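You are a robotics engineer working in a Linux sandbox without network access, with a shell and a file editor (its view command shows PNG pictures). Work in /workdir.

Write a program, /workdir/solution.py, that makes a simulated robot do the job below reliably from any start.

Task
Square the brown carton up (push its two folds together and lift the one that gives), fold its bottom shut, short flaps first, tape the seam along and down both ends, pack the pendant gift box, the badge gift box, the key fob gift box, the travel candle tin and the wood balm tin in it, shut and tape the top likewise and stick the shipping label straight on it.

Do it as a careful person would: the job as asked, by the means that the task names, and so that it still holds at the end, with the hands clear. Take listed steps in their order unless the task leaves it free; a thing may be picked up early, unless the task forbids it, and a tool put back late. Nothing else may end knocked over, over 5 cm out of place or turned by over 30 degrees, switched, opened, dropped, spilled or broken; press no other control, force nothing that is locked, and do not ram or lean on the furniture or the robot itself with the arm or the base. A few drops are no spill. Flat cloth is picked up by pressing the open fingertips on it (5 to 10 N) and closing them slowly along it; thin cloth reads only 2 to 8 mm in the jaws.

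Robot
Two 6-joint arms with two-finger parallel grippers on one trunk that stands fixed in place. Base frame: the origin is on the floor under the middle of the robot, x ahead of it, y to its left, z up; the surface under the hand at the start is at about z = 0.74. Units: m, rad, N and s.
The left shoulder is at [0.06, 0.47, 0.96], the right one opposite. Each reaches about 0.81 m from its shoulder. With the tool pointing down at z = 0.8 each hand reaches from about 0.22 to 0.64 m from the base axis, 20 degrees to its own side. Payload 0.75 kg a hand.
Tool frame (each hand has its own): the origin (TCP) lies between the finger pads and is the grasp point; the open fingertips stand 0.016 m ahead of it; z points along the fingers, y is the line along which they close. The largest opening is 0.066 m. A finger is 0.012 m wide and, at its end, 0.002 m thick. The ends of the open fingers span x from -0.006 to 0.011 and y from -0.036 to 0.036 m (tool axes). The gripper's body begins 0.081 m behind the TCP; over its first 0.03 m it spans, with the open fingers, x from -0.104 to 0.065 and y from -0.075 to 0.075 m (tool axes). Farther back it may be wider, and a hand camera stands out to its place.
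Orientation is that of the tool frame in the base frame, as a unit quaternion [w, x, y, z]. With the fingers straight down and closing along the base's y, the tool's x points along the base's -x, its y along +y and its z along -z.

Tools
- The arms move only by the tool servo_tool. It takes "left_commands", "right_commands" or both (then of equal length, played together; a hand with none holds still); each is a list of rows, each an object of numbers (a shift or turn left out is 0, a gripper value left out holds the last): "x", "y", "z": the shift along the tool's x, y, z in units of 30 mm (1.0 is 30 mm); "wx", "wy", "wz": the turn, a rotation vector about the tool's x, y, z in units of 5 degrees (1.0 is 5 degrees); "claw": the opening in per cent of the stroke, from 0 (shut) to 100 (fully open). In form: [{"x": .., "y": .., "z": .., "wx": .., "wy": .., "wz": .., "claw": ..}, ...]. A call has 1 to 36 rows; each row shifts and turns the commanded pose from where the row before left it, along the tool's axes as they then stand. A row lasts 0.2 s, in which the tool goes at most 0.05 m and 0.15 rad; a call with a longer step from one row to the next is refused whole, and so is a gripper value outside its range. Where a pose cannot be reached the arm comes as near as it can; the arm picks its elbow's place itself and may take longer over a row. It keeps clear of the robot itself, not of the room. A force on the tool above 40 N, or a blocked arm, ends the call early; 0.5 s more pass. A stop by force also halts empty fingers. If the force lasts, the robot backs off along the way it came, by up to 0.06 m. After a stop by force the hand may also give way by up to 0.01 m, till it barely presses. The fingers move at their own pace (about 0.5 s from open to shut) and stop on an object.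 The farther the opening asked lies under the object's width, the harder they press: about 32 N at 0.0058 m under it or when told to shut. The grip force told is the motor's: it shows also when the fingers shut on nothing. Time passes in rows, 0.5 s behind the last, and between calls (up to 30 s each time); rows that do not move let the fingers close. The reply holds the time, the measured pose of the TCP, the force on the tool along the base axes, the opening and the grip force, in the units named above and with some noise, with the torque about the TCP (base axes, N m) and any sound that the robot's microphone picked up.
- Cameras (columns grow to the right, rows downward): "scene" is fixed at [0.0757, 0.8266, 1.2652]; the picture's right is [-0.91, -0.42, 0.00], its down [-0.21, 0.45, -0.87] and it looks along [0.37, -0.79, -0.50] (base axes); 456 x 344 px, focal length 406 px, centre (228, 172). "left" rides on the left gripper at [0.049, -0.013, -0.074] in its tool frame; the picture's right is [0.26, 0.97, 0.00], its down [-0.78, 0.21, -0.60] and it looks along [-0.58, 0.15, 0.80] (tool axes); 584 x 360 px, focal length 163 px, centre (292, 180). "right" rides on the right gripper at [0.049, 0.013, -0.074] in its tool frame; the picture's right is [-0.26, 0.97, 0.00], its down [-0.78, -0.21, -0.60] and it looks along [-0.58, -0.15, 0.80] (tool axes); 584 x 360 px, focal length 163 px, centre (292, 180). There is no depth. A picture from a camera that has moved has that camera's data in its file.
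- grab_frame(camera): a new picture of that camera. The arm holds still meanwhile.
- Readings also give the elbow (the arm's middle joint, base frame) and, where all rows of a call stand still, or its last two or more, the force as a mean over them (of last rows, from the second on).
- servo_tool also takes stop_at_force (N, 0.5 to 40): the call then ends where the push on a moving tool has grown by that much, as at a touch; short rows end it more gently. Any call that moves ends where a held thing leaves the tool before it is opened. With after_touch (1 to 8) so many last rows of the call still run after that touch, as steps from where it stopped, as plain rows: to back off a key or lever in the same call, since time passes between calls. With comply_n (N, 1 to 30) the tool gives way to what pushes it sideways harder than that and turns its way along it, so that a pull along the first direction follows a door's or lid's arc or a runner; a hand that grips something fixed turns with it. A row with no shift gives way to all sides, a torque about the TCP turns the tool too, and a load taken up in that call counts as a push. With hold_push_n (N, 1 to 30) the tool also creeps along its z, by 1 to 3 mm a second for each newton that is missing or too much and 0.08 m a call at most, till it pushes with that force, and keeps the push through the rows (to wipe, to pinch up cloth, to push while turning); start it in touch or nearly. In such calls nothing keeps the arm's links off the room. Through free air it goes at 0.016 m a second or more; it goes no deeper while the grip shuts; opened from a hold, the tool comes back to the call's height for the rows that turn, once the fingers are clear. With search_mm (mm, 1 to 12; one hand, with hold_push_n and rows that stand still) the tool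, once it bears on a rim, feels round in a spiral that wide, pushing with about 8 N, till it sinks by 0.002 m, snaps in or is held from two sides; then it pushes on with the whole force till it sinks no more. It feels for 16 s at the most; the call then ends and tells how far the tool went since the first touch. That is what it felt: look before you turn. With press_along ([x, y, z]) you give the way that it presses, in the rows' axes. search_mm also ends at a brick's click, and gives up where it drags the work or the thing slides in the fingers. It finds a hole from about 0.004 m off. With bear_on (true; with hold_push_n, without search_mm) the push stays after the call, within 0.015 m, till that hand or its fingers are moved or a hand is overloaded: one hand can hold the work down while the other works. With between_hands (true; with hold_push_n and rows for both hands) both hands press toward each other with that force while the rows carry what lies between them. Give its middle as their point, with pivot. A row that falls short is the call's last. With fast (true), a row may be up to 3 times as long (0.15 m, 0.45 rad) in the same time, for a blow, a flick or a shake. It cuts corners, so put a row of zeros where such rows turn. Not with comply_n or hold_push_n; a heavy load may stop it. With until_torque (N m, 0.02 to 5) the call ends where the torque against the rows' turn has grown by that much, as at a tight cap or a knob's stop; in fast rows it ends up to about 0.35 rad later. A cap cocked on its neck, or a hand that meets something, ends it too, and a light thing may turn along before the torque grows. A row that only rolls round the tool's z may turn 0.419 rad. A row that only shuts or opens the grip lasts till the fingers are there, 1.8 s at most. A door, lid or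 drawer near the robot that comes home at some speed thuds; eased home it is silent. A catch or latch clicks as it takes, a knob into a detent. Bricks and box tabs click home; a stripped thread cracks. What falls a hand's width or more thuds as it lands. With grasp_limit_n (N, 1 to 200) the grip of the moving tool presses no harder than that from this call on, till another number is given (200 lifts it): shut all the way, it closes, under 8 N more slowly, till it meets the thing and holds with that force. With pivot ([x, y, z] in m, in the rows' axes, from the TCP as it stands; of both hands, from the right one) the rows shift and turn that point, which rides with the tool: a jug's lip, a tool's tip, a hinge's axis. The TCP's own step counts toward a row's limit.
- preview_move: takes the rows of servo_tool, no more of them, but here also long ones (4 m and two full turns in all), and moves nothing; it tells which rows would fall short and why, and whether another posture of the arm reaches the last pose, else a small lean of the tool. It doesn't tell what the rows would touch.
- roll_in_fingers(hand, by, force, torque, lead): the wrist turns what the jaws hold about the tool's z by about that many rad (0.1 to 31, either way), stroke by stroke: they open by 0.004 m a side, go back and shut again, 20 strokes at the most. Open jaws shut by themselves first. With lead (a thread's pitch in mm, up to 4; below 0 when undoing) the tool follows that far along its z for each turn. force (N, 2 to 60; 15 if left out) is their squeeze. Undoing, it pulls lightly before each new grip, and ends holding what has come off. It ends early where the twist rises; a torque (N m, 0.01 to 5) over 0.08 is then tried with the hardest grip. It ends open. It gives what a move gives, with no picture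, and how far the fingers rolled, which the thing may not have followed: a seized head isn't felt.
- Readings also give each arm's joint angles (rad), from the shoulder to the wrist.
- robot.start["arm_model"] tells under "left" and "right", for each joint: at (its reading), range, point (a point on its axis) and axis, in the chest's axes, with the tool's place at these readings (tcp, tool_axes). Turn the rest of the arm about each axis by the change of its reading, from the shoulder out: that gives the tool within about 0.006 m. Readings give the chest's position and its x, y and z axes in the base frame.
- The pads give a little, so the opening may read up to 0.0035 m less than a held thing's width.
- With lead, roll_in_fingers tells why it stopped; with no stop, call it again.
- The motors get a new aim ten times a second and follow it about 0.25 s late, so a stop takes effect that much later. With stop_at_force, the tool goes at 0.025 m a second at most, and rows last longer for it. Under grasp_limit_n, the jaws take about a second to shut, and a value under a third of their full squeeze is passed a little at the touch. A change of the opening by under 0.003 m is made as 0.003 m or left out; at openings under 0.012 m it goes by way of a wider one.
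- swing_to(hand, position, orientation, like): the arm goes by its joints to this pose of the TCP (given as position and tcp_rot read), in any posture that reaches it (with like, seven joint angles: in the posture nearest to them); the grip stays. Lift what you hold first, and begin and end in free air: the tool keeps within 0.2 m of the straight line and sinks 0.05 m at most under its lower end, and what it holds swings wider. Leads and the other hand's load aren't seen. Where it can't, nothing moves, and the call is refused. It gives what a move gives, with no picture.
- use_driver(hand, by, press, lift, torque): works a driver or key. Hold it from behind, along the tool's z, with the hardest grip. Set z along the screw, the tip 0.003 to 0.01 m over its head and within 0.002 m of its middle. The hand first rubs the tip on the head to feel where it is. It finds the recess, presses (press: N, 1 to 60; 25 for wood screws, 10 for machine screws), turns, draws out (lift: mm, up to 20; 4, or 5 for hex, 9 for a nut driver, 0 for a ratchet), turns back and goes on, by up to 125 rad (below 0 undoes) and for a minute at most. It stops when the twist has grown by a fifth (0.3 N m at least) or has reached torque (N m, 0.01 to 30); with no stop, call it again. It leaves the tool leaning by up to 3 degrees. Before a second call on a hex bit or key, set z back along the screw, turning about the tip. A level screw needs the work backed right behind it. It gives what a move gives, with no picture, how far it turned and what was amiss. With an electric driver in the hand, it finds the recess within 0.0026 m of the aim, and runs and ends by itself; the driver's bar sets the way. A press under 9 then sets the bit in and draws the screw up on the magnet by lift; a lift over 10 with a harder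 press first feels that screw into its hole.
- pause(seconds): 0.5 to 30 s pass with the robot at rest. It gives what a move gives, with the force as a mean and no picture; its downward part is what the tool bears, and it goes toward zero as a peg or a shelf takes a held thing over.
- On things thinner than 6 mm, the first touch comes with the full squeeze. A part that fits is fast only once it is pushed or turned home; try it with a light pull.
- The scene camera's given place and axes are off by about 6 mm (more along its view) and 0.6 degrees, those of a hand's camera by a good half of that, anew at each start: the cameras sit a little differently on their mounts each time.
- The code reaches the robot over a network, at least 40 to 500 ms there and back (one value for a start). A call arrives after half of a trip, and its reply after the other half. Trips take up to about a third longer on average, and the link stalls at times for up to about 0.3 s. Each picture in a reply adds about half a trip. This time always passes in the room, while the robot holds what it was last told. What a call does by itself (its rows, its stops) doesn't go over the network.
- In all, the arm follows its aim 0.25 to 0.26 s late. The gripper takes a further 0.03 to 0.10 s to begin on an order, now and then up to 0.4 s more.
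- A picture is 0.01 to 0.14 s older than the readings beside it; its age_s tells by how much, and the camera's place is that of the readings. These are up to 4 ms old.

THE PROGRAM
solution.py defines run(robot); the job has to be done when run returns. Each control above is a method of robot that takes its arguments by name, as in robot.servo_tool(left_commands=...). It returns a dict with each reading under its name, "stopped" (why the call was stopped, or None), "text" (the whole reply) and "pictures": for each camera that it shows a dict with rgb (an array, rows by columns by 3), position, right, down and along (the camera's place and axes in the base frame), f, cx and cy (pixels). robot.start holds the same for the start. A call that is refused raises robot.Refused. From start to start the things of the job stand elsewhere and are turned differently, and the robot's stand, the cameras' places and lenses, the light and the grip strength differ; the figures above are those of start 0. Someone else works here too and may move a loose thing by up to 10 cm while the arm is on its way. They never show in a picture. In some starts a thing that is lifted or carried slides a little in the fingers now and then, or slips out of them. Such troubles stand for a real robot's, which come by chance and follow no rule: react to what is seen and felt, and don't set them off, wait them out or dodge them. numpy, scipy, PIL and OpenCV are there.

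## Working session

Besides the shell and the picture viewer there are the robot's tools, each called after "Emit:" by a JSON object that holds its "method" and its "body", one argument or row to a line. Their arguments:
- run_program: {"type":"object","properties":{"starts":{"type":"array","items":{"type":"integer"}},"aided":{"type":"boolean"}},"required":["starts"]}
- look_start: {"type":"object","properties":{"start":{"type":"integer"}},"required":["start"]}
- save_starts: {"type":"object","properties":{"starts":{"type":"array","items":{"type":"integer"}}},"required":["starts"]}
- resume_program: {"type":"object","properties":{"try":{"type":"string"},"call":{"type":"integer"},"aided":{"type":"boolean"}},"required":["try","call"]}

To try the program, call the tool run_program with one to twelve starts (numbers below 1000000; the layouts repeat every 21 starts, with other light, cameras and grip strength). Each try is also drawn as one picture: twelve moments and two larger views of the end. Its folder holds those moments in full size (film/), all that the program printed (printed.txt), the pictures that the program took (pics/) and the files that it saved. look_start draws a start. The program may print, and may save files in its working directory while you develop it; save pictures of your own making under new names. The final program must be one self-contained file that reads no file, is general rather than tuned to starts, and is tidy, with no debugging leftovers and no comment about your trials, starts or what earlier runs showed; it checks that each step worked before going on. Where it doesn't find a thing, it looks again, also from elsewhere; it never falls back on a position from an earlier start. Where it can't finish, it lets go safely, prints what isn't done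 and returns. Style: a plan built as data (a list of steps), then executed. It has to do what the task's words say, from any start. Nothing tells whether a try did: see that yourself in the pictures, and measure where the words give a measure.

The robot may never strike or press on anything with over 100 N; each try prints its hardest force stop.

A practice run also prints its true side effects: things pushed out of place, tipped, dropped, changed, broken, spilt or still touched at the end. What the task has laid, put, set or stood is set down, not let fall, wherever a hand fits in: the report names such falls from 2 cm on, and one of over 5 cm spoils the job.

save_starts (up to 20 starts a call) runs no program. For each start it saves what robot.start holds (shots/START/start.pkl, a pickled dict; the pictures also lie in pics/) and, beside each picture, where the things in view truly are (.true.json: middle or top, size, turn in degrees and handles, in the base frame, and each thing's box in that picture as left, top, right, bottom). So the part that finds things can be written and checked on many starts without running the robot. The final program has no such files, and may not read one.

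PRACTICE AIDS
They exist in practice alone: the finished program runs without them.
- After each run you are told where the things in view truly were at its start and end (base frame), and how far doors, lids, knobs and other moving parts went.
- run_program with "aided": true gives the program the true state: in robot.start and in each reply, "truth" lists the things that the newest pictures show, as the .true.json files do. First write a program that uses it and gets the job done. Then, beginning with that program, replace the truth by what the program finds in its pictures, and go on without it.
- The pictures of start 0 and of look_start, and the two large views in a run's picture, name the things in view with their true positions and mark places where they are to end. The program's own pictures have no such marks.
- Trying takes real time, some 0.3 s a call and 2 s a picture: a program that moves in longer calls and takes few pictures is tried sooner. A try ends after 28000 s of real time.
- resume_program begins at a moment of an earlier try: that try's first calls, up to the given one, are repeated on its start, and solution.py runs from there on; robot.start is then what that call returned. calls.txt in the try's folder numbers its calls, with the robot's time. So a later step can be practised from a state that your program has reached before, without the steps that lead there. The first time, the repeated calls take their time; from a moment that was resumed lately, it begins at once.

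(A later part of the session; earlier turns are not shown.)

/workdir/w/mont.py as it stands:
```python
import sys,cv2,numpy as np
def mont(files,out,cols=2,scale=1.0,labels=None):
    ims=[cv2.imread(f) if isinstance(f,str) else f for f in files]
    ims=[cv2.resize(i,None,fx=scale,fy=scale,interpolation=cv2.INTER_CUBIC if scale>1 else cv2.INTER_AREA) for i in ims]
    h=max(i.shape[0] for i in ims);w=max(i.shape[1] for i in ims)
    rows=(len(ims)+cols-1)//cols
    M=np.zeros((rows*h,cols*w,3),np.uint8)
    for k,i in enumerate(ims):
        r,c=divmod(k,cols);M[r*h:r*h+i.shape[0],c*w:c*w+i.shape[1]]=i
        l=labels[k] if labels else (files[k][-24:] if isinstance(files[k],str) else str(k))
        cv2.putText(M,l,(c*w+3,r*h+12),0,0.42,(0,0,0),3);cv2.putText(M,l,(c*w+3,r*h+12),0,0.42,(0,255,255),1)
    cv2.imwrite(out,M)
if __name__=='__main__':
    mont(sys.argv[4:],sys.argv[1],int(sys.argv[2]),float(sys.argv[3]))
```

View /workdir/runs/003_start4/film.png

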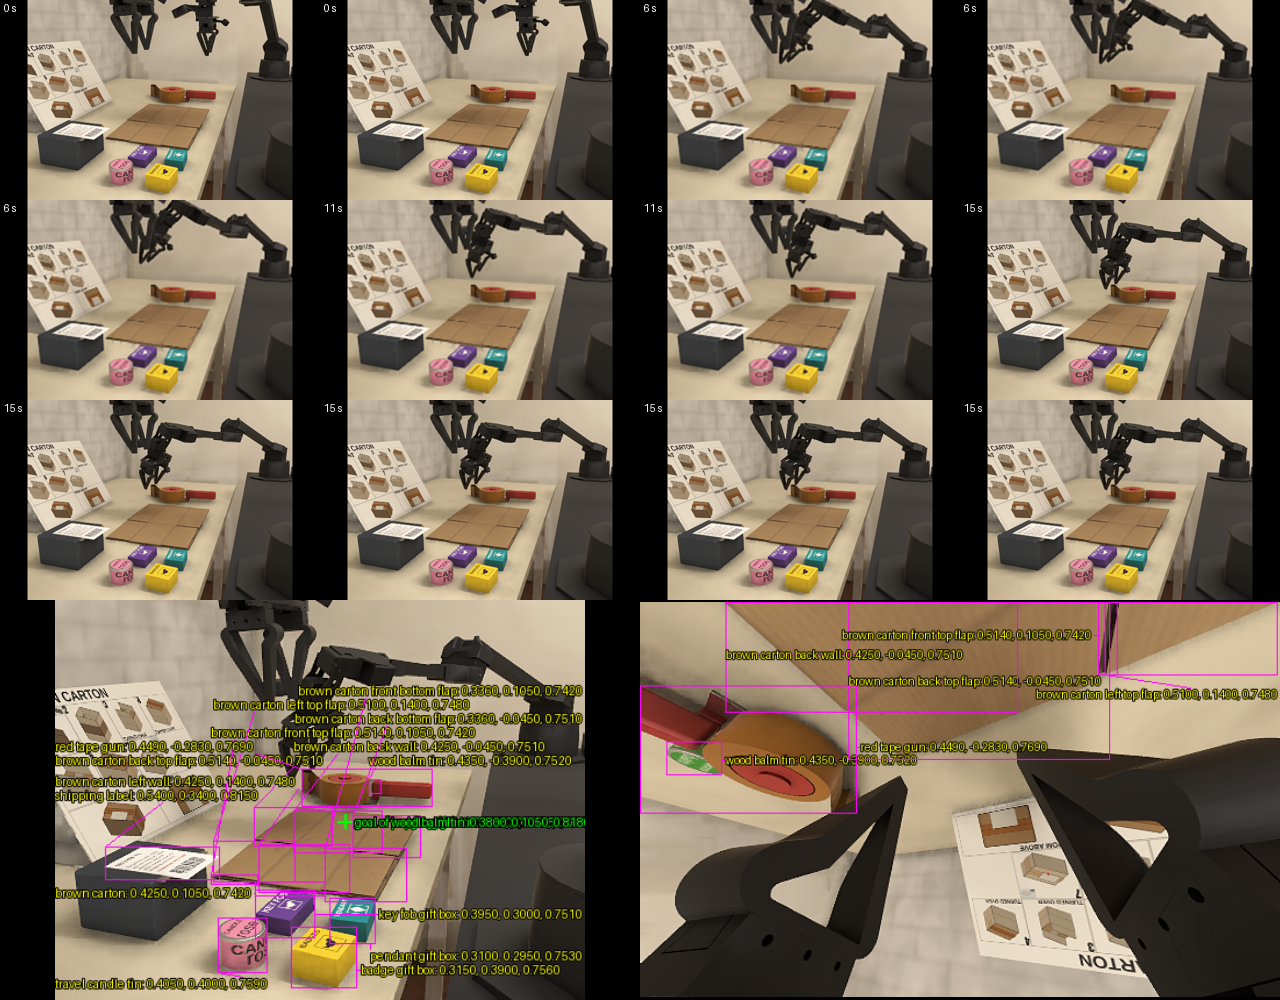

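```bash
cd /workdir; ls -R runs/003_start4; cat runs/003_start4/calls.txt | cut -c1-250; cut -c1-700 runs/003_start4/printed.txt
```

```text
runs/003_start4:
calls.txt
film
film.png
pics
printed.txt
solution.py

runs/003_start4/film:
00_0s.png
01_0s.png
02_6s.png
03_6s.png
04_6s.png
05_11s.png
06_11s.png
07_15s.png
08_15s.png
09_15s.png
10_15s.png
11_15s.png

runs/003_start4/pics:
000_left.json
000_left.png
000_right.json
000_right.png
000_scene.json
000_scene.png
006_right.json
006_right.png
009_right.json
009_right.png
011_right.json
011_right.png
013_right.json
013_right.png
016_right.json
016_right.png
018_right.json
018_right.png
021_right.json
021_right.png
022_scene.json
022_scene.png
1 0.8 s servo_tool
2 1.7 s servo_tool
3 2.5 s servo_tool
4 2.6 s preview_move
5 4.0 s servo_tool
6 4.1 s grab_frame
7 5.7 s servo_tool
8 5.8 s grab_frame
9 6.7 s servo_tool
10 6.8 s grab_frame
11 10.3 s servo_tool
12 10.3 s grab_frame
13 11.2 s servo_tool
14 11.3 s grab_frame
15 12.1 s servo_tool
16 12.2 s grab_frame
17 13.3 s servo_tool
18 14.3 s servo_tool
19 14.4 s grab_frame
20 14.5 s grab_frame
['Refused', 'start']
[{'name': 'brown carton', 'centre': [0.425, 0.105, 0.742], 'size': [0.22, 0.101, 0.004], 'yaw': -90.0, 'tilt': 0, 'foot_top_z': [0.74, 0.743]}, {'name': 'pendant gift box', 'centre': [0.31, 0.295, 0.753], 'size': [0.06, 0.045, 0.026], 'yaw': -86.0, 'tilt': 0, 'foot_top_z': [0.74, 0.766]}, {'name': 'brown carton inside', 'top': [0.38, 0.105, 0.818], 'size': [0.208, 0.138], 'yaw': -90.0}, {'name': 'badge gift box', 'centre': [0.315, 0.39, 0.756], 'size': [0.052, 0.052, 0.032], 'yaw': -96.0, 'tilt': 0, 'foot_top_z': [0.74, 0.772]}, {'name': 'key fob gift box', 'centre': [0.395, 0.3, 0.751], 'size': [0.075, 0.046, 0.022], 'yaw': -93.0, 'tilt': 0, 'foot_top_z': [0.74, 0.762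]}, {'name': 'travel ca
[0.2886, 0.0008, 0.9935] 0.8
[0.2886, 0.0009, 0.9936] 1.7
[0.2886, 0.0009, 0.9937] 2.5
clock: 2.5
left_position: [0.3752, 0.3601, 1.0302]
left_tcp_rot: [-0.007, 0.0, 1.0, 0.002]
left_wrist_force: [-1.5, 1.2, -1.0]
left_mean force: [-2.22, 0.67, -1.53]
left_ft_torque: [0.02, -0.19, 0.0]
left_finger_gap: 0.066
left_grip_force: 0.0
left_joint angles: [0.335, -0.07, 0.0, 1.752, 0.002, 1.473, 0.333]
left_elbow: [0.097, 0.457, 1.2629]
right_position: [0.2886, 0.0009, 0.9937]
right_tcp_rot: [-0.004, -0.003, 1.0, -0.007]
right_wrist_force: [-1.2, -3.2, -2.0]
right_mean force: [-1.74, -3.3, -1.47]
right_ft_torque: [0.06, -0.01, 0.02]
right_finger_gap: 0.066
right_grip_force: 0.1
right_joint angles: [1.119, 0.646, 0.0, 0.826, 0.0, 1.686, 1.114]
right_elbow: [0.1601, -0.265, 1.1638]
right joints allow a turn about the tool's z of: [1.92, -4.014]
chest position: [0.0, 0.0001, 0.96]
chest axes: [[1.0, 0.0, 0.0], [0.0, 1.0, 0.0], [0.0, 0.0, 1.0]]
['stopped', 'text', 'clock', 'left_position', 'left_tcp_rot', 'left_wrist_force', 'left_mean force', 'left_ft_torque', 'left_finger_gap', 'left_grip_force', 'left_joint angles', 'left_elbow', 'right_position', 'right_tcp_rot', 'right_wrist_force', 'right_mean force', 'right_ft_torque', 'right_finger_gap', 'right_grip_force', 'right_joint angles', 'right_elbow', "right joints allow a turn about the tool's z of", 'chest position', 'chest axes', 'truth', 'pictures'] []
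{'stopped': None, 'text': 'right hand would fall short: row 1 (row 1: the arm is stretched; short by 0.536 m and 0.0 rad; no clear posture reaches the last pose from here)', 'right hand would fall short': 'row 1 (row 1: the arm is stretched; short by 0.536 m and 0.0 rad; no clear posture reaches the last pose from here)', 'truth': [{'name': 'brown carton', 'centre': [0.425, 0.105, 0.742], 'size': [0.22, 0.101, 0.004], 'yaw': -90.0, 'tilt': 0, 'foot_top_z': [0.74, 0.743]}, {'name': 'pendant gift box', 'centre': [0.31, 0.295, 0.753], 'size': [0.06, 0.045, 0.026], 'yaw': -86.0, 'tilt': 0, 'foot_top_z': [0.74, 0.766]}, {'name': 'brown carton inside', 'top': [0.38, 0.105, 0.818], 'size': [0.208, 
right goal [0.4  0.   0.95] err mm [-9.5 -3.5  1.2] deg [-0.7  0.6 -0.3] None t 4.0
taken ['stopped', 'text', 'taken', 'truth', 'pictures']
right goal [0.5  0.02 0.93] err mm [-10.2  -1.2  -3.9] deg [-0.3  1.  -0.1] None t 5.7
right goal [0.58 0.   0.92] err mm [-88.4  19.3   8.7] deg [ -0.1 -13.7   0.1] None t 6.7
right goal [ 0.42 -0.28  0.92] err mm [ 55.7 249.9   5.6] deg [ -8.4 -20.3  -2.4] stopped in row 11 (right hand): the arm was blocked; the commanded pose is now the measured one t 10.3
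right goal [ 0.52 -0.28  0.85] err mm [-36.6 247.3  62.1] deg [ -9.1 -19.8  -2.2] None t 11.2
right goal [ 0.6  -0.28  0.85] err mm [-116.7  247.2   61.7] deg [ -9.1 -19.7  -2.2] None t 12.1
right goal [ 0.52 -0.18  0.85] err mm [-43.6 155.3  72.4] deg [-20.5 -11.2  77.2] None t 13.3
right goal [ 0.52 -0.18  0.79] err mm [-23.5 147.1  68. ] deg [-21.   -9.4  76.8] None t 14.3
```

```bash
cd /workdir; python3 - <<'E'
import cv2,numpy as np
P='runs/003_start4/pics/'
ims=[cv2.imread(P+f'{n:03d}_right.png')[::-1,::-1] for n in(6,9,11,21)]
import sys;sys.path.insert(0,'w')
from mont import mont
mont([i.copy() for i in ims],'w/a.png',2,1.6)
E
```

```text
(no output)
```

View /workdir/w/a.png

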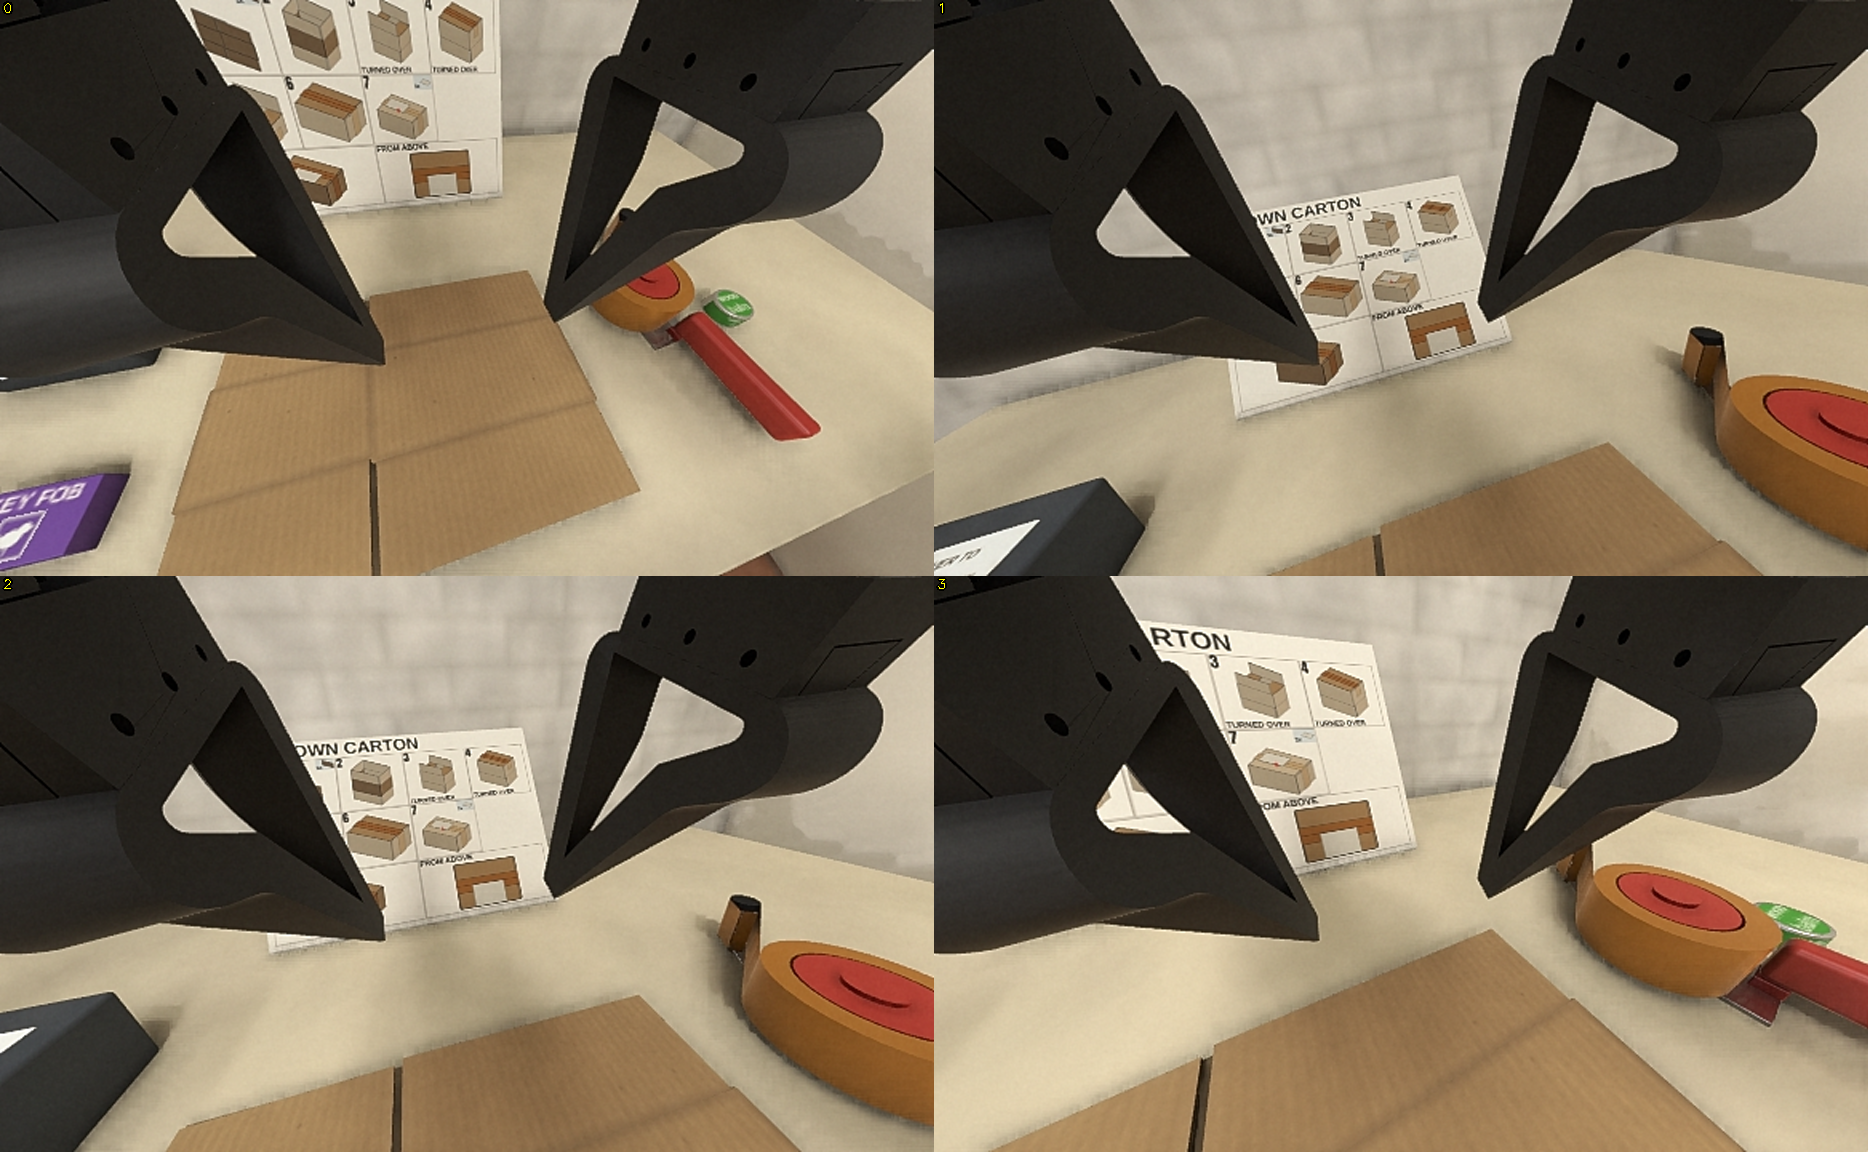

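```bash
cd /workdir; cat > w/base.py <<'E'
import numpy as np, cv2, pickle, time
from scipy.spatial.transform import Rotation as Rot
A=lambda *a: np.array(a[0] if len(a)==1 else a,float)
X,Y,Z=np.eye(3)
rad=np.radians;deg=np.degrees
def unit(v):
    v=np.asarray(v,float);return v/np.linalg.norm(v)
def q2R(q): return Rot.from_quat([q[1],q[2],q[3],q[0]]).as_matrix()
def R2q(R):
    q=Rot.from_matrix(R).as_quat();return [float(q[3]),float(q[0]),float(q[1]),float(q[2])]
def rv(R): return Rot.from_matrix(R).as_rotvec()
def Rv(v): return Rot.from_rotvec(v).as_matrix()
def Rx(d): return Rv(X*rad(d))
def Ry(d): return Rv(Y*rad(d))
def Rz(d): return Rv(Z*rad(d))
def tool(z,y):
    z=unit(z);y=np.asarray(y,float);y=unit(y-z*(y@z));return np.column_stack([np.cross(y,z),y,z])
def toolx(z,x):
    z=unit(z);x=np.asarray(x,float);x=unit(x-z*(x@z));return np.column_stack([x,np.cross(z,x),z])
DOWN=tool([0,0,-1],[0,1,0])
SH={'left':A(0.06,0.47,0.96),'right':A(0.06,-0.47,0.96)}
SG={'left':A(-1,1,1,-1,1,-1),'right':A(1,1,1,1,1,1)}
LO=A(-3.054,-1.815,0.035,-3.054,-1.833,-3.054);HI=A(3.054,1.222,3.107,3.054,2.199,3.054)
T0=np.column_stack([-Z,Y,X])
L1=np.hypot(.06,.3);A1=np.arctan2(.06,.3);L2=.3;L3=.2
def fk(h,q,links=False):
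    q=A(q)*SG[h];R=Rv(Z*q[0])@Rv(Y*q[1]);e=SH[h]+R@A(.06,0,.3)
    R=R@Rv(Y*(q[2]-np.pi/2));w=e+R@X*L2
    R=R@Rv(X*q[3])@Rv(Y*q[4])@Rv(X*q[5]);p=w+R@X*L3
    return (p,R@T0,e,w) if links else (p,R@T0)
def ik(h,p,R):
    """both wrist branches; returns list of q, and the reach"""
    w=A(p)-R[:,2]*L3-SH[h];d=np.linalg.norm(w);q1=np.arctan2(w[1],w[0])
    dd=np.clip(d,0.05,L1+L2-1e-6)
    el=np.arccos(np.clip((dd*dd-L1*L1-L2*L2)/(2*L1*L2),-1,1))
    pitch=np.arctan2(-w[2],np.hypot(w[0],w[1]))-np.arctan2(L2*np.sin(el),L1+L2*np.cos(el))
    q2=pitch+np.pi/2-A1;q3=el+A1
    M=(Rv(Z*q1)@Rv(Y*(q2+q3-np.pi/2))).T@R@T0.T
    out=[]
    for s in(1,-1):
        b=s*np.arccos(np.clip(M[0,0],-1,1));a=np.arctan2(s*M[1,0],-s*M[2,0]);c=np.arctan2(s*M[0,1],s*M[0,2])
        out.append(A(q1,q2,q3,a,b,c)*SG[h])
    return out,d
def margin(q): return float(np.min(np.minimum(q-LO,HI-q)))
def j6(q): return A([q[i] for i in(0,1,3,4,5,6)])
E
python3 - <<'E'
import sys;sys.path.insert(0,'/workdir/w')
from base import *
for s in (0,3,8):
  d=pickle.load(open(f'/workdir/shots/{s}/start.pkl','rb'))
  for h in('left','right'):
    m=d['arm_model'][h];q=j6(m['at']);p,R=fk(h,q)
    print(h,np.round(p-A(m['tcp'])-A(0,0,.96),4),np.round(deg(rv(R@A(m['tool_axes']))),2),np.round(ik(h,p,R)[0][0]-q,3))
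E
```

```text
left [ 0.0003 -0.0002 -0.0001] [-0.01  0.04 -0.05] [-0.  0. -0.  0.  0. -0.]
right [ 0.      0.0003 -0.0006] [0.01 0.04 0.05] [ 0.  0. -0. -0.  0.  0.]
left [ 0.0003 -0.0002 -0.0001] [ 0.    0.04 -0.05] [ 0. -0.  0.  0.  0.  0.]
right [ 0.0001  0.0004 -0.0005] [0.01 0.04 0.04] [ 0. -0.  0.  0. -0.  0.]
left [ 0.0003 -0.0001 -0.0003] [-0.    0.03 -0.05] [ 0. -0.  0. -0. -0.  0.]
right [ 0.0001  0.0004 -0.0005] [0.   0.04 0.06] [ 0. -0. -0. -0.  0.  0.]
```

```bash
cd /workdir; cat > w/bot.py <<'E'
HANDS=('left','right')
class Bot:
    def __init__(s,robot):
        s.r=robot;s.last=robot.start
        s.cmd={h:s.pose(h) for h in HANDS};s.n=0
    def pose(s,h): return A(s.last[h+'_position']),q2R(s.last[h+'_tcp_rot'])
    def q(s,h): return j6(s.last[h+'_joint angles'])
    def F(s,h): return A(s.last[h+'_wrist_force'])
    def gap(s,h): return s.last[h+'_finger_gap']
    def play(s,paths,claw={},quiet=False,**k):
        """paths: hand -> list of (p,R), equal length"""
        rows={};
        for h,P in paths.items():
            p0,R0=s.cmd[h];rr=[];q=s.q(h)
            for i,(p,R) in enumerate(P):
                Q,d=ik(h,p,R);q=min(Q,key=lambda a:np.abs(a-q).sum())
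                if d>0.598 or margin(q)<0.0: print('  !!',h,'row',i,'reach %.3f'%d,np.round(q,2))
                d=R0.T@(p-p0)/0.03;w=deg(rv(R0.T@R))/5
                rr.append(dict(zip(('x','y','z','wx','wy','wz'),map(float,(*d,*w)))));p0,R0=p,R
            if h in claw: rr[0]['claw']=float(claw[h])
            rows[h]=rr
        n=len(rr)
        for i in range(0,n,36):
            s.last=s.r.servo_tool(**{h+'_commands':r[i:i+36] for h,r in rows.items()},**k);s.n+=1
            if s.last['stopped']: break
        for h,P in paths.items():
            s.cmd[h]=s.pose(h) if s.last['stopped'] else P[-1]
            p,R=P[-1];q,Q=s.pose(h)
            if not quiet: print(s.n,h[0],'goal',np.round(p,3),'err',np.round((q-p)*1000,1),np.round(deg(rv(Q@R.T)),1),'F',s.F(h),'gap',s.gap(h),s.last['stopped'] or '','t',s.last['clock'])
        return s.last
    def go(s,left=None,right=None,step=0.03,ang=0.12,claw={},**k):
        G={h:([g] if isinstance(g,tuple) else g) for h,g in(('left',left),('right',right)) if g is not None}
        paths={h:[] for h in G};cur={h:s.cmd[h] for h in G}
        for j in range(len(next(iter(G.values())))):
            tg={h:(A(G[h][j][0]),cur[h][1] if G[h][j][1] is None else G[h][j][1]) for h in G}
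            n=max(1,*[int(np.ceil(max(np.linalg.norm(tg[h][0]-cur[h][0])/step,np.linalg.norm(rv(cur[h][1].T@tg[h][1]))/ang)-1e-6)) for h in G])
            for h in G:
                (p0,R0),(p,R)=cur[h],tg[h];w=rv(R0.T@R)
                paths[h]+=[(p0+(p-p0)*i/n,R0@Rv(w*i/n)) for i in range(1,n+1)];cur[h]=tg[h]
        return s.play(paths,claw,**k)
    def mv(s,h,p,R=None,claw=None,**k): return s.go(**{h:(p,R)},claw={} if claw is None else {h:claw},**k)
    def grip(s,h,c,**k): return s.play({h:[s.cmd[h]]},{h:c},**k)
    def swing(s,h,p,R,br=None):
        Q,d=ik(h,p,R);q0=s.q(h)
        Q=[q for q in Q if margin(q)>0] or Q
        q=min(Q,key=lambda a:np.abs(a-q0).sum()) if br is None else ik(h,p,R)[0][br]
        s.last=s.r.swing_to(hand=h,position=[float(v) for v in p],orientation=R2q(R),like=[float(v) for v in(q[0],q[1],0,*q[2:])]);s.n+=1
        s.cmd[h]=(A(p),R);q_,Q=s.pose(h)
        print(s.n,h[0],'swing',np.round(p,3),'reach %.3f'%d,'err',np.round((q_-p)*1000,1),np.round(deg(rv(Q@R.T)),1),np.round(q,2),s.last['stopped'] or '','t',s.last['clock'])
    def pic(s,c):
        r=s.r.grab_frame(camera=c);s.n+=1;s.truth=r.get('truth');return r['pictures'][c] if r['pictures'] else None
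    def tell(s,*keys):
        for t in s.truth or []:
            if any(k in t['name'] for k in keys): print('     ',t['name'].replace('brown carton','c'),t.get('centre'),*[f'{k} {t[k]}' for k in('yaw','tilt','now') if k in t])
np.set_printoptions(suppress=True,linewidth=200)
E
cat > w/mk.sh <<'E'
#!/bin/bash
cd /workdir; cat w/base.py w/bot.py - > solution.py
E
chmod +x w/mk.sh; w/mk.sh <<'E'
def view(b,h,target,zdir,dist,x=None):
    z=unit(zdir);R=toolx(z,x if x is not None else (Z if abs(z[2])<0.9 else -X))
    p=A(target)-z*dist-R[:,0]*0.035
    b.swing(h,p,R);r=b.pic(h);return r
def run(robot):
    b=Bot(robot)
    G=A(0.45,-0.283,0.769)
    b.mv('right',[0.40,-0.28,0.92],DOWN)
    r=robot.grab_frame(camera='right');print(r.keys(),r['taken'],[t for t in r['truth'] if 'tape' in t['name']]);b.n+=1
    b.mv('right',[0.50,-0.28,0.86],DOWN);b.pic('right')
    b.mv('right',[0.58,-0.28,0.835],DOWN);b.pic('right')
    b.mv('right',[0.38,-0.28,0.835],DOWN);b.pic('right')
    b.mv('right',[0.45,-0.28,0.92],DOWN)
    view(b,'right',[0.55,-0.28,0.78],[0,-1,-1],0.10)
    b.mv('right',[0.45,-0.28,0.92],None)
    view(b,'right',[0.55,-0.28,0.78],[0,1,-0.8],0.10)
    view(b,'right',[0.44,-0.28,0.78],[0,1,-0.8],0.10)
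    b.mv('right',[0.40,-0.28,0.92],None)
    b.swing('right',A(0.40,-0.28,0.92),DOWN)
    b.swing('left',A(0.60,0.15,0.88),toolx([1,-0.5,-0.5],Z));b.pic('left')
    b.swing('left',A(0.40,0.35,0.95),DOWN)
    b.mv('left',[0.52,0.34,0.88],DOWN);b.pic('left')
    b.mv('left',[0.42,0.34,0.88],DOWN);b.pic('left')
E
```

```text
(no output)
```

Emit:
{"method": "run_program", "body": {
  "starts": [4],
  "aided": true
}}

```text
start 4: the program crashed; ended at 9 s after 10 calls; force stops 0; side effects: none; picture: runs/004_start4/film.png
truly, at the start (base frame, m): brown carton middle [0.425, 0.105, 0.742], turned -90.0 degrees; pendant gift box middle [0.31, 0.295, 0.753], turned -86.0 degrees; brown carton inside top [0.38, 0.105, 0.818], turned -90.0 degrees; badge gift box middle [0.315, 0.39, 0.756], turned -96.0 degrees; key fob gift box middle [0.395, 0.3, 0.751], turned -93.0 degrees; travel candle tin middle [0.405, 0.4, 0.759], turned -90.0 degrees; wood balm tin middle [0.435, -0.39, 0.752], turned -90.0 degrees; shipping label middle [0.54, 0.34, 0.815], turned -90.0 degrees; brown carton back bottom flap middle [0.336, -0.045, 0.751], turned to 0.0 degrees (shut 90.0, open 0.0); brown carton front bottom flap middle [0.336, 0.105, 0.742], turned to 0.0 degrees (shut 90.0, open 0.0); brown carton back wall middle [0.425, -0.045, 0.751], turned to 178.0 degrees (shut 90.0, open 0.0); brown carton left bottom flap middle [0.34, 0.14, 0.748], turned to 0.0 degrees (shut 90.0, open 0.0); brown carton left wall middle [0.425, 0.14, 0.748], turned to 2.0 degrees (shut 90.0, open 0.0); label feeder middle [0.566, 0.34, 0.777], turned -90.0 degrees; brown carton back top flap middle [0.514, -0.045, 0.751], turned to 0.0 degrees (shut 90.0, open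 0.0); brown carton front top flap middle [0.514, 0.105, 0.742], turned to 0.0 degrees (shut 90.0, open 0.0)
truly, at the end (base frame, m): brown carton middle [0.425, 0.105, 0.742], turned -90.0 degrees; pendant gift box middle [0.31, 0.295, 0.753], turned -86.0 degrees; brown carton inside top [0.38, 0.105, 0.818], turned -90.0 degrees; badge gift box middle [0.315, 0.39, 0.756], turned -96.0 degrees; key fob gift box middle [0.395, 0.3, 0.751], turned -93.0 degrees; travel candle tin middle [0.405, 0.4, 0.759], turned -90.0 degrees; wood balm tin middle [0.435, -0.39, 0.752], turned -90.0 degrees; shipping label middle [0.54, 0.34, 0.815], turned -90.0 degrees; red tape gun middle [0.449, -0.283, 0.769], turned 5.0 degrees; brown carton right wall middle [0.425, -0.08, 0.744], turned to 2.0 degrees (shut 90.0, open 0.0); brown carton right top flap middle [0.51, -0.08, 0.744], turned to -0.0 degrees (shut 90.0, open 0.0); brown carton back wall middle [0.425, -0.045, 0.751], turned to 178.0 degrees (shut 90.0, open 0.0); brown carton back top flap middle [0.514, -0.045, 0.751], turned to 0.0 degrees (shut 90.0, open 0.0); brown carton back bottom flap middle [0.336, -0.045, 0.751], turned to 0.0 degrees (shut 90.0, open 0.0); label feeder middle [0.566, 0.34, 0.777], turned -90.0 degrees; brown carton left bottom flap middle [0.34, 0.14, 0.748], turned to 0.0 degrees (shut 90.0, open 0.0)
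truly, parts that move: brown carton back bottom flap turns from 90 (shut) to 0 (open) degrees: 0 at the start, 0 to 0 on the way, 0 at the end; brown carton front bottom flap turns from 90 (shut) to 0 (open) degrees: 0 at the start, 0 to 0 on the way, 0 at the end; brown carton back wall turns from 90 (shut) to 0 (open) degrees: 178 at the start, 178 to 178 on the way, 178 at the end; brown carton left bottom flap turns from 90 (shut) to 0 (open) degrees: 0 at the start, 0 to 0 on the way, 0 at the end; brown carton left wall turns from 90 (shut) to 0 (open) degrees: 2 at the start, 2 to 2 on the way, 2 at the end; brown carton back top flap turns from 90 (shut) to 0 (open) degrees: 0 at the start, 0 to 0 on the way, 0 at the end; brown carton front top flap turns from 90 (shut) to 0 (open) degrees: 0 at the start, 0 to 0 on the way, 0 at the end; brown carton left top flap turns from 90 (shut) to 0 (open) degrees: 0 at the start, 0 to 0 on the way, 0 at the end
1 r goal [ 0.4  -0.28  0.92] err [-0.4  1.2 -4.5] [ 0.2  0.8 -0.3] F [ 6.3  2.6 -0.8] gap 0.066  t 2.8
dict_keys(['stopped', 'text', 'taken', 'truth', 'pictures'])  [{'name': 'red tape gun', 'centre': [0.449, -0.283, 0.769], 'size': [0.307, 0.125, 0.058], 'yaw': 5.0, 'tilt': 0, 'foot_top_z': [0.74, 0.798], 'handles': [[0.357, -0.308, 0.769]]}]
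3 r goal [ 0.5  -0.28  0.86] err [-3.3  1.3  1.4] [ 0.7  0.2 -0.3] F [-5.8 -3.   0.1] gap 0.066  t 4.3
5 r goal [ 0.58  -0.28   0.835] err [-3.   2.1  0.8] [ 0.7  0.3 -0.3] F [-8.7 -2.6  0.2] gap 0.066  t 5.6
7 r goal [ 0.38  -0.28   0.835] err [-0.3  1.6 -3.9] [0.3 0.7 0. ] F [ 4.6  3.2 -2.4] gap 0.066  t 7.8
9 r goal [ 0.45 -0.28  0.92] err [-3.3  0.3  0.6] [ 0.8  0.1 -0.3] F [-5.6 -2.1 -0.2] gap 0.066  t 9.3
Traceback (most recent call last):
  File "solution.py", line 114, in run
    view(b,'right',[0.55,-0.28,0.78],[0,-1,-1],0.10)
    ~~~~^^^^^^^^^^^^^^^^^^^^^^^^^^^^^^^^^^^^^^^^^^^^
  File "solution.py", line 104, in view
    b.swing(h,p,R);r=b.pic(h);return r
    ~~~~~~~^^^^^^^
  File "solution.py", line 92, in swing
    s.last=s.r.swing_to(hand=h,position=[float(v) for v in p],orientation=R2q(R),like=[float(v) for v in(q[0],q[1],0,*q[2:])]);s.n+=1
           ~~~~~~~~~~~~^^^^^^^^^^^^^^^^^^^^^^^^^^^^^^^^^^^^^^^^^^^^^^^^^^^^^^^^^^^^^^^^^^^^^^^^^^^^^^^^^^^^^^^^^^^^^^^^^^^^^^^
Refused: it found no way there; nothing moved
```

```bash
cd /workdir; python3 - <<'E'
import sys;sys.path.insert(0,'/workdir/w')
from base import *
for t,z in(([0.55,-0.28,0.78],[0,-1,-1]),([0.55,-0.28,0.78],[0,1,-0.8]),([0.44,-0.28,0.78],[0,1,-0.8]),([0.55,-0.28,0.78],[0.3,-1,-1.2]),([0.55,-0.28,0.78],[0.6,-1,-1.2]),([0.55,-0.28,0.78],[0.6,1,-1.0]),([0.44,-0.28,0.78],[0.6,1,-1.0])):
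    z=unit(z);R=toolx(z,Z);p=A(t)-z*.1-R[:,0]*.035
    print(p.round(3),[q.round(2) for q in ik('right',p,R)[0]],ik('right',p,R)[1])
E
cat > w/v.py <<'E'
import sys,glob,cv2,os
sys.path.insert(0,'/workdir/w')
from mont import mont
# usage: v.py run cols scale [filter numbers...]
run=sorted(glob.glob('/workdir/runs/*'))[-1] if sys.argv[1]=='-' else glob.glob(f'/workdir/runs/{int(sys.argv[1]):03d}_*')[0]
fs=[f for f in sorted(glob.glob(run+'/pics/*.png'),key=lambda f:int(os.path.basename(f).split('_')[0])) if not os.path.basename(f).startswith('000')]
sel=sys.argv[4:]
if sel and sel[0] in('left','right','scene'): fs=[f for f in fs if sel[0] in f];sel=sel[1:]
if sel and ':' in sel[0]: fs=eval('fs['+sel[0]+']')
elif sel: fs=[f for f in fs if str(int(os.path.basename(f).split('_')[0])) in sel]
ims=[cv2.imread(f) for f in fs];ims=[i if 'scene' in f else i[::-1,::-1].copy() for i,f in zip(ims,fs)]
mont(ims,'/workdir/w/a.png',int(sys.argv[2]),float(sys.argv[3]),[os.path.basename(f) for f in fs]);print(run,[os.path.basename(f)[:-4] for f in fs])
E
python3 w/v.py - 2 1.6
```

```text
[ 0.55  -0.185  0.826] [array([ 0.72,  1.36,  0.2 , -0.65,  2.06, -1.03]), array([ 0.72,  1.36,  0.2 ,  2.49, -2.06,  2.12])] 0.6499089984912125
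[ 0.55  -0.38   0.815] [array([-0.13,  0.81,  1.43,  0.95,  1.26,  0.96]), array([-0.13,  0.81,  1.43, -2.19, -1.26, -2.18])] 0.49484279670833353
[ 0.44  -0.38   0.815] [array([-0.17,  0.56,  1.96,  1.02,  1.13,  0.69]), array([-0.17,  0.56,  1.96, -2.12, -1.13, -2.45])] 0.3862245376126756
[ 0.524 -0.192  0.832] [array([ 0.76,  1.09,  0.69, -0.63,  1.7 , -1.08]), array([ 0.76,  1.09,  0.69,  2.51, -1.7 ,  2.06])] 0.5873771508370607
[ 0.501 -0.199  0.827] [array([ 0.81,  0.88,  1.15, -0.75,  1.42, -1.06]), array([ 0.81,  0.88,  1.15,  2.4 , -1.42,  2.08])] 0.5379476125309739
[ 0.499 -0.365  0.819] [array([-0.07,  0.49,  2.06,  1.45,  0.75,  0.82]), array([-0.07,  0.49,  2.06, -1.69, -0.75, -2.32])] 0.3621360483732266
[ 0.389 -0.365  0.819] [array([-0.1 ,  0.3 ,  2.48,  1.68,  0.76,  0.48]), array([-0.1 ,  0.3 ,  2.48, -1.47, -0.76, -2.66])] 0.2525840753621625
/workdir/runs/004_start4 ['002_right', '004_right', '007_right', '009_right']
```

View /workdir/w/a.png

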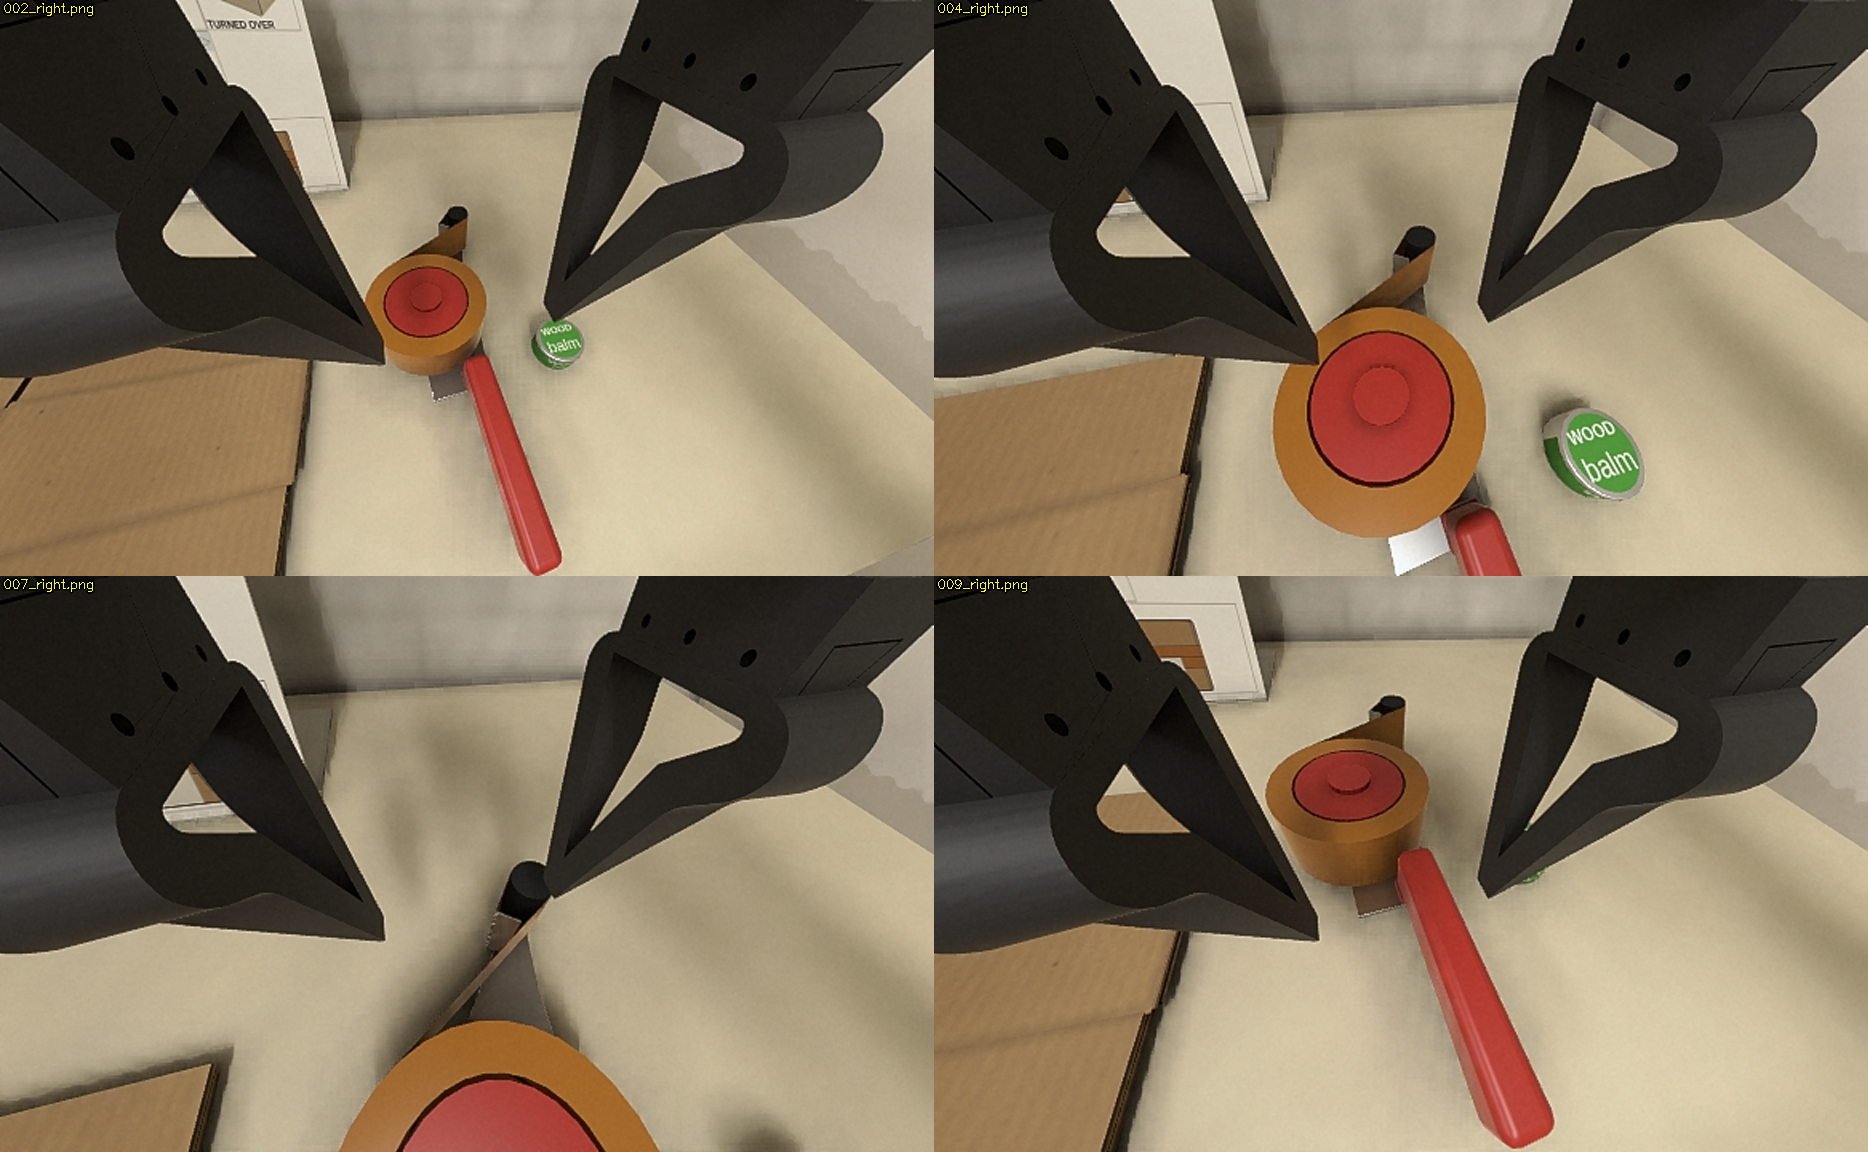

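```bash
cd /workdir; w/mk.sh <<'E'
def view(b,h,target,zdir,dist,x=None):
    z=unit(zdir);R=toolx(z,x if x is not None else (Z if abs(z[2])<0.9 else -X))
    p=A(target)-z*dist-R[:,0]*0.03
    b.mv(h,p+A(0,0,0.05),R);b.mv(h,p,R);r=b.pic(h);b.mv(h,p+A(0,0,0.05),R);return r
def run(robot):
    b=Bot(robot)
    b.mv('right',[0.45,-0.28,0.92],DOWN)
    b.mv('right',[0.60,-0.295,0.83],DOWN);b.pic('right')
    b.mv('right',[0.62,-0.295,0.83],Ry(-8)@DOWN);b.pic('right')
    view(b,'right',[0.585,-0.28,0.78],[0.55,-1,-1.3],0.07)
    view(b,'right',[0.585,-0.29,0.77],[0.1,1,-0.9],0.07)
    view(b,'right',[0.44,-0.30,0.77],[0.1,1,-0.9],0.10)
    b.mv('right',[0.40,-0.28,0.92],DOWN)
    b.mv('left',A(0.40,0.35,0.95),DOWN)
    b.mv('left',[0.52,0.34,0.87],DOWN);b.pic('left')
    b.mv('left',[0.44,0.34,0.85],Ry(-45)@DOWN);b.pic('left')
    view(b,'left',[0.52,0.34,0.80],[0.1,-1,-0.7],0.10)
    b.mv('left',[0.50,0.3,0.95],None)
    b.swing('left',A(0.62,0.12,0.87),toolx([1,-0.4,-1.5],Z));b.pic('left')
E
```

```text
(no output)
```

Emit:
{"method": "run_program", "body": {
  "starts": [4]
}}

```text
start 4: the program ran to its end; ended at 44 s after 30 calls; force stops 0; side effects: none; picture: runs/005_start4/film.png
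truly, at the start (base frame, m): brown carton middle [0.425, 0.105, 0.742], turned -90.0 degrees; pendant gift box middle [0.31, 0.295, 0.753], turned -86.0 degrees; brown carton inside top [0.38, 0.105, 0.818], turned -90.0 degrees; badge gift box middle [0.315, 0.39, 0.756], turned -96.0 degrees; key fob gift box middle [0.395, 0.3, 0.751], turned -93.0 degrees; travel candle tin middle [0.405, 0.4, 0.759], turned -90.0 degrees; wood balm tin middle [0.435, -0.39, 0.752], turned -90.0 degrees; shipping label middle [0.54, 0.34, 0.815], turned -90.0 degrees; brown carton back bottom flap middle [0.336, -0.045, 0.751], turned to 0.0 degrees (shut 90.0, open 0.0); brown carton front bottom flap middle [0.336, 0.105, 0.742], turned to 0.0 degrees (shut 90.0, open 0.0); brown carton back wall middle [0.425, -0.045, 0.751], turned to 178.0 degrees (shut 90.0, open 0.0); brown carton left bottom flap middle [0.34, 0.14, 0.748], turned to 0.0 degrees (shut 90.0, open 0.0); brown carton left wall middle [0.425, 0.14, 0.748], turned to 2.0 degrees (shut 90.0, open 0.0); label feeder middle [0.566, 0.34, 0.777], turned -90.0 degrees; brown carton back top flap middle [0.514, -0.045, 0.751], turned to 0.0 degrees (shut 90.0, open 0.0); brown carton front top flap middle [0.514, 0.105, 0.742], turned to 0.0 degrees (shut 90.0, open 0.0)
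truly, at the end (base frame, m): brown carton middle [0.425, 0.105, 0.742], turned -90.0 degrees; pendant gift box middle [0.31, 0.295, 0.753], turned -86.0 degrees; brown carton inside top [0.38, 0.105, 0.818], turned -90.0 degrees; badge gift box middle [0.315, 0.39, 0.756], turned -96.0 degrees; key fob gift box middle [0.395, 0.3, 0.751], turned -93.0 degrees; travel candle tin middle [0.405, 0.4, 0.759], turned -90.0 degrees; wood balm tin middle [0.435, -0.39, 0.752], turned -90.0 degrees; shipping label middle [0.54, 0.34, 0.815], turned -90.0 degrees; red tape gun middle [0.449, -0.283, 0.769], turned 5.0 degrees; brown carton left top flap middle [0.51, 0.14, 0.748], turned to 0.0 degrees (shut 90.0, open 0.0); brown carton front top flap middle [0.514, 0.105, 0.742], turned to 0.0 degrees (shut 90.0, open 0.0); leaflet middle [0.834, 0.03, 0.873], turned -90.0 degrees; brown carton left wall middle [0.425, 0.14, 0.748], turned to 2.0 degrees (shut 90.0, open 0.0); label feeder middle [0.566, 0.34, 0.777], turned -90.0 degrees; brown carton back top flap middle [0.514, -0.045, 0.751], turned to 0.0 degrees (shut 90.0, open 0.0); brown carton right wall middle [0.425, -0.08, 0.744], turned to 2.0 degrees (shut 90.0, open 0.0)
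truly, parts that move: brown carton back bottom flap turns from 90 (shut) to 0 (open) degrees: 0 at the start, 0 to 0 on the way, 0 at the end; brown carton front bottom flap turns from 90 (shut) to 0 (open) degrees: 0 at the start, 0 to 0 on the way, 0 at the end; brown carton back wall turns from 90 (shut) to 0 (open) degrees: 178 at the start, 178 to 178 on the way, 178 at the end; brown carton left bottom flap turns from 90 (shut) to 0 (open) degrees: 0 at the start, 0 to 0 on the way, 0 at the end; brown carton left wall turns from 90 (shut) to 0 (open) degrees: 2 at the start, 2 to 2 on the way, 2 at the end; brown carton back top flap turns from 90 (shut) to 0 (open) degrees: 0 at the start, 0 to 0 on the way, 0 at the end; brown carton front top flap turns from 90 (shut) to 0 (open) degrees: 0 at the start, 0 to 0 on the way, 0 at the end; brown carton left top flap turns from 90 (shut) to 0 (open) degrees: 0 at the start, 0 to 0 on the way, 0 at the end
1 r goal [ 0.45 -0.28  0.92] err [0.5 0.7 0.4] [ 0.3  0.5 -0.3] F [3.6 0.8 1.2] gap 0.066  t 3.0
2 r goal [ 0.6   -0.295  0.83 ] err [-2.4  1.9  0.1] [ 0.8  0.3 -0.3] F [-10.3  -2.9   0.5] gap 0.066  t 4.9
4 r goal [ 0.62  -0.295  0.83 ] err [ -4.4   1.1 -15.8] [ 0.2  1.9 -0.2] F [12.7  4.1 -2.7] gap 0.066  t 6.0
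6 r goal [ 0.552 -0.22   0.863] err [ -1.8   0.7 -13.5] [ 0.2  1.3 -0.6] F [11.   9.4 -2.7] gap 0.066  t 10.5
7 r goal [ 0.552 -0.22   0.813] err [0.7 2.8 5.6] [ 1.2  0.  -0.3] F [-0.2  0.9  1.8] gap 0.066  t 11.5
9 r goal [ 0.552 -0.22   0.863] err [ -2.8  -1.1 -15. ] [-0.4  1.4 -0.1] F [ 1.4  0.9 -3.1] gap 0.066  t 12.6
10 r goal [ 0.578 -0.362  0.844] err [-2.9  3.4 -0.7] [ 0.9  0.4 -0.6] F [-6.1  0.6  2.1] gap 0.066  t 17.6
11 r goal [ 0.578 -0.362  0.794] err [-3.8  3.6 -1.6] [ 0.8  0.5 -0.2] F [-6.1  0.3  2.2] gap 0.066  t 18.7
13 r goal [ 0.578 -0.362  0.844] err [ -4.9   4.6 -15.1] [1.2 1.7 0.1] F [ 1.9  0.2 -3.5] gap 0.066  t 19.9
14 r goal [ 0.431 -0.394  0.864] err [-0.7  3.6 -5.9] [1.4 0.9 0.2] F [ 4.6 -1.5 -3. ] gap 0.066  t 21.6
15 r goal [ 0.431 -0.394  0.814] err [0.  4.  2.4] [ 1.1 -0.4  0. ] F [ 0.7 -0.5  1.5] gap 0.066  t 22.6
17 r goal [ 0.431 -0.394  0.864] err [-4.   4.8 -7.9] [ 1.5  1.1 -0. ] F [ 1.1 -0.3 -4. ] gap 0.066  t 23.8
  !! right row 14 reach 0.420 [ 0.46  0.2   1.81 -3.08 -1.15 -2.61]
  !! right row 15 reach 0.421 [ 0.51  0.19  1.8   3.14 -1.15 -2.63]
18 r goal [ 0.4  -0.28  0.92] err [ -3.3  -3.7 -10. ] [ 3.1  3.4 -3.2] F [ 1.9  0.9 -3.5] gap 0.066  t 27.6
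19 l goal [0.4  0.35 0.95] err [1.8 0.4 4.6] [-0.2 -0.5  0.1] F [ 1.3 -0.1  2.8] gap 0.066  t 28.8
20 l goal [0.52 0.34 0.87] err [-2.7 -0.9 -0.8] [ 0.1  0.3 -0. ] F [-7.9  2.6 -1.2] gap 0.066  t 30.3
22 l goal [0.44 0.34 0.85] err [ 1.1 -0.6 -3.5] [-0.3  0.7  0.5] F [ 5.1 -2.8 -3.1] gap 0.066  t 32.6
24 l goal [0.51  0.439 0.883] err [-2.1 -2.2  0.1] [ 0.3 -0.  -0.4] F [-6.8 -1.9  1.1] gap 0.066  t 37.2
25 l goal [0.51  0.439 0.833] err [ 0.4 -2.2  2.4] [-0.1 -0.  -0.3] F [-2.5  0.3  2.2] gap 0.066  t 38.2
27 l goal [0.51  0.439 0.883] err [ -2.1  -3.4 -11.2] [-0.7  1.4  0. ] F [ 0.8  0.  -4. ] gap 0.066  t 39.3
28 l goal [0.5  0.3  0.95] err [-0.5  0.5 -8. ] [ 0.   1.  -0.4] F [ 7.2  0.4 -2.7] gap 0.066  t 41.1
29 l swing [0.62 0.12 0.87] reach 0.551 err [ -3.5   4.3 -11.4] [0.8 0.8 0.2] [ 0.6   0.82  1.06  2.94 -0.67  0.34]  t 44.1
```

```bash
cd /workdir; python3 w/v.py - 3 1.15
```

```text
/workdir/runs/005_start4 ['003_right', '006_right', '010_right', '015_right', '020_right', '026_left', '028_left', '032_left', '037_left']
```

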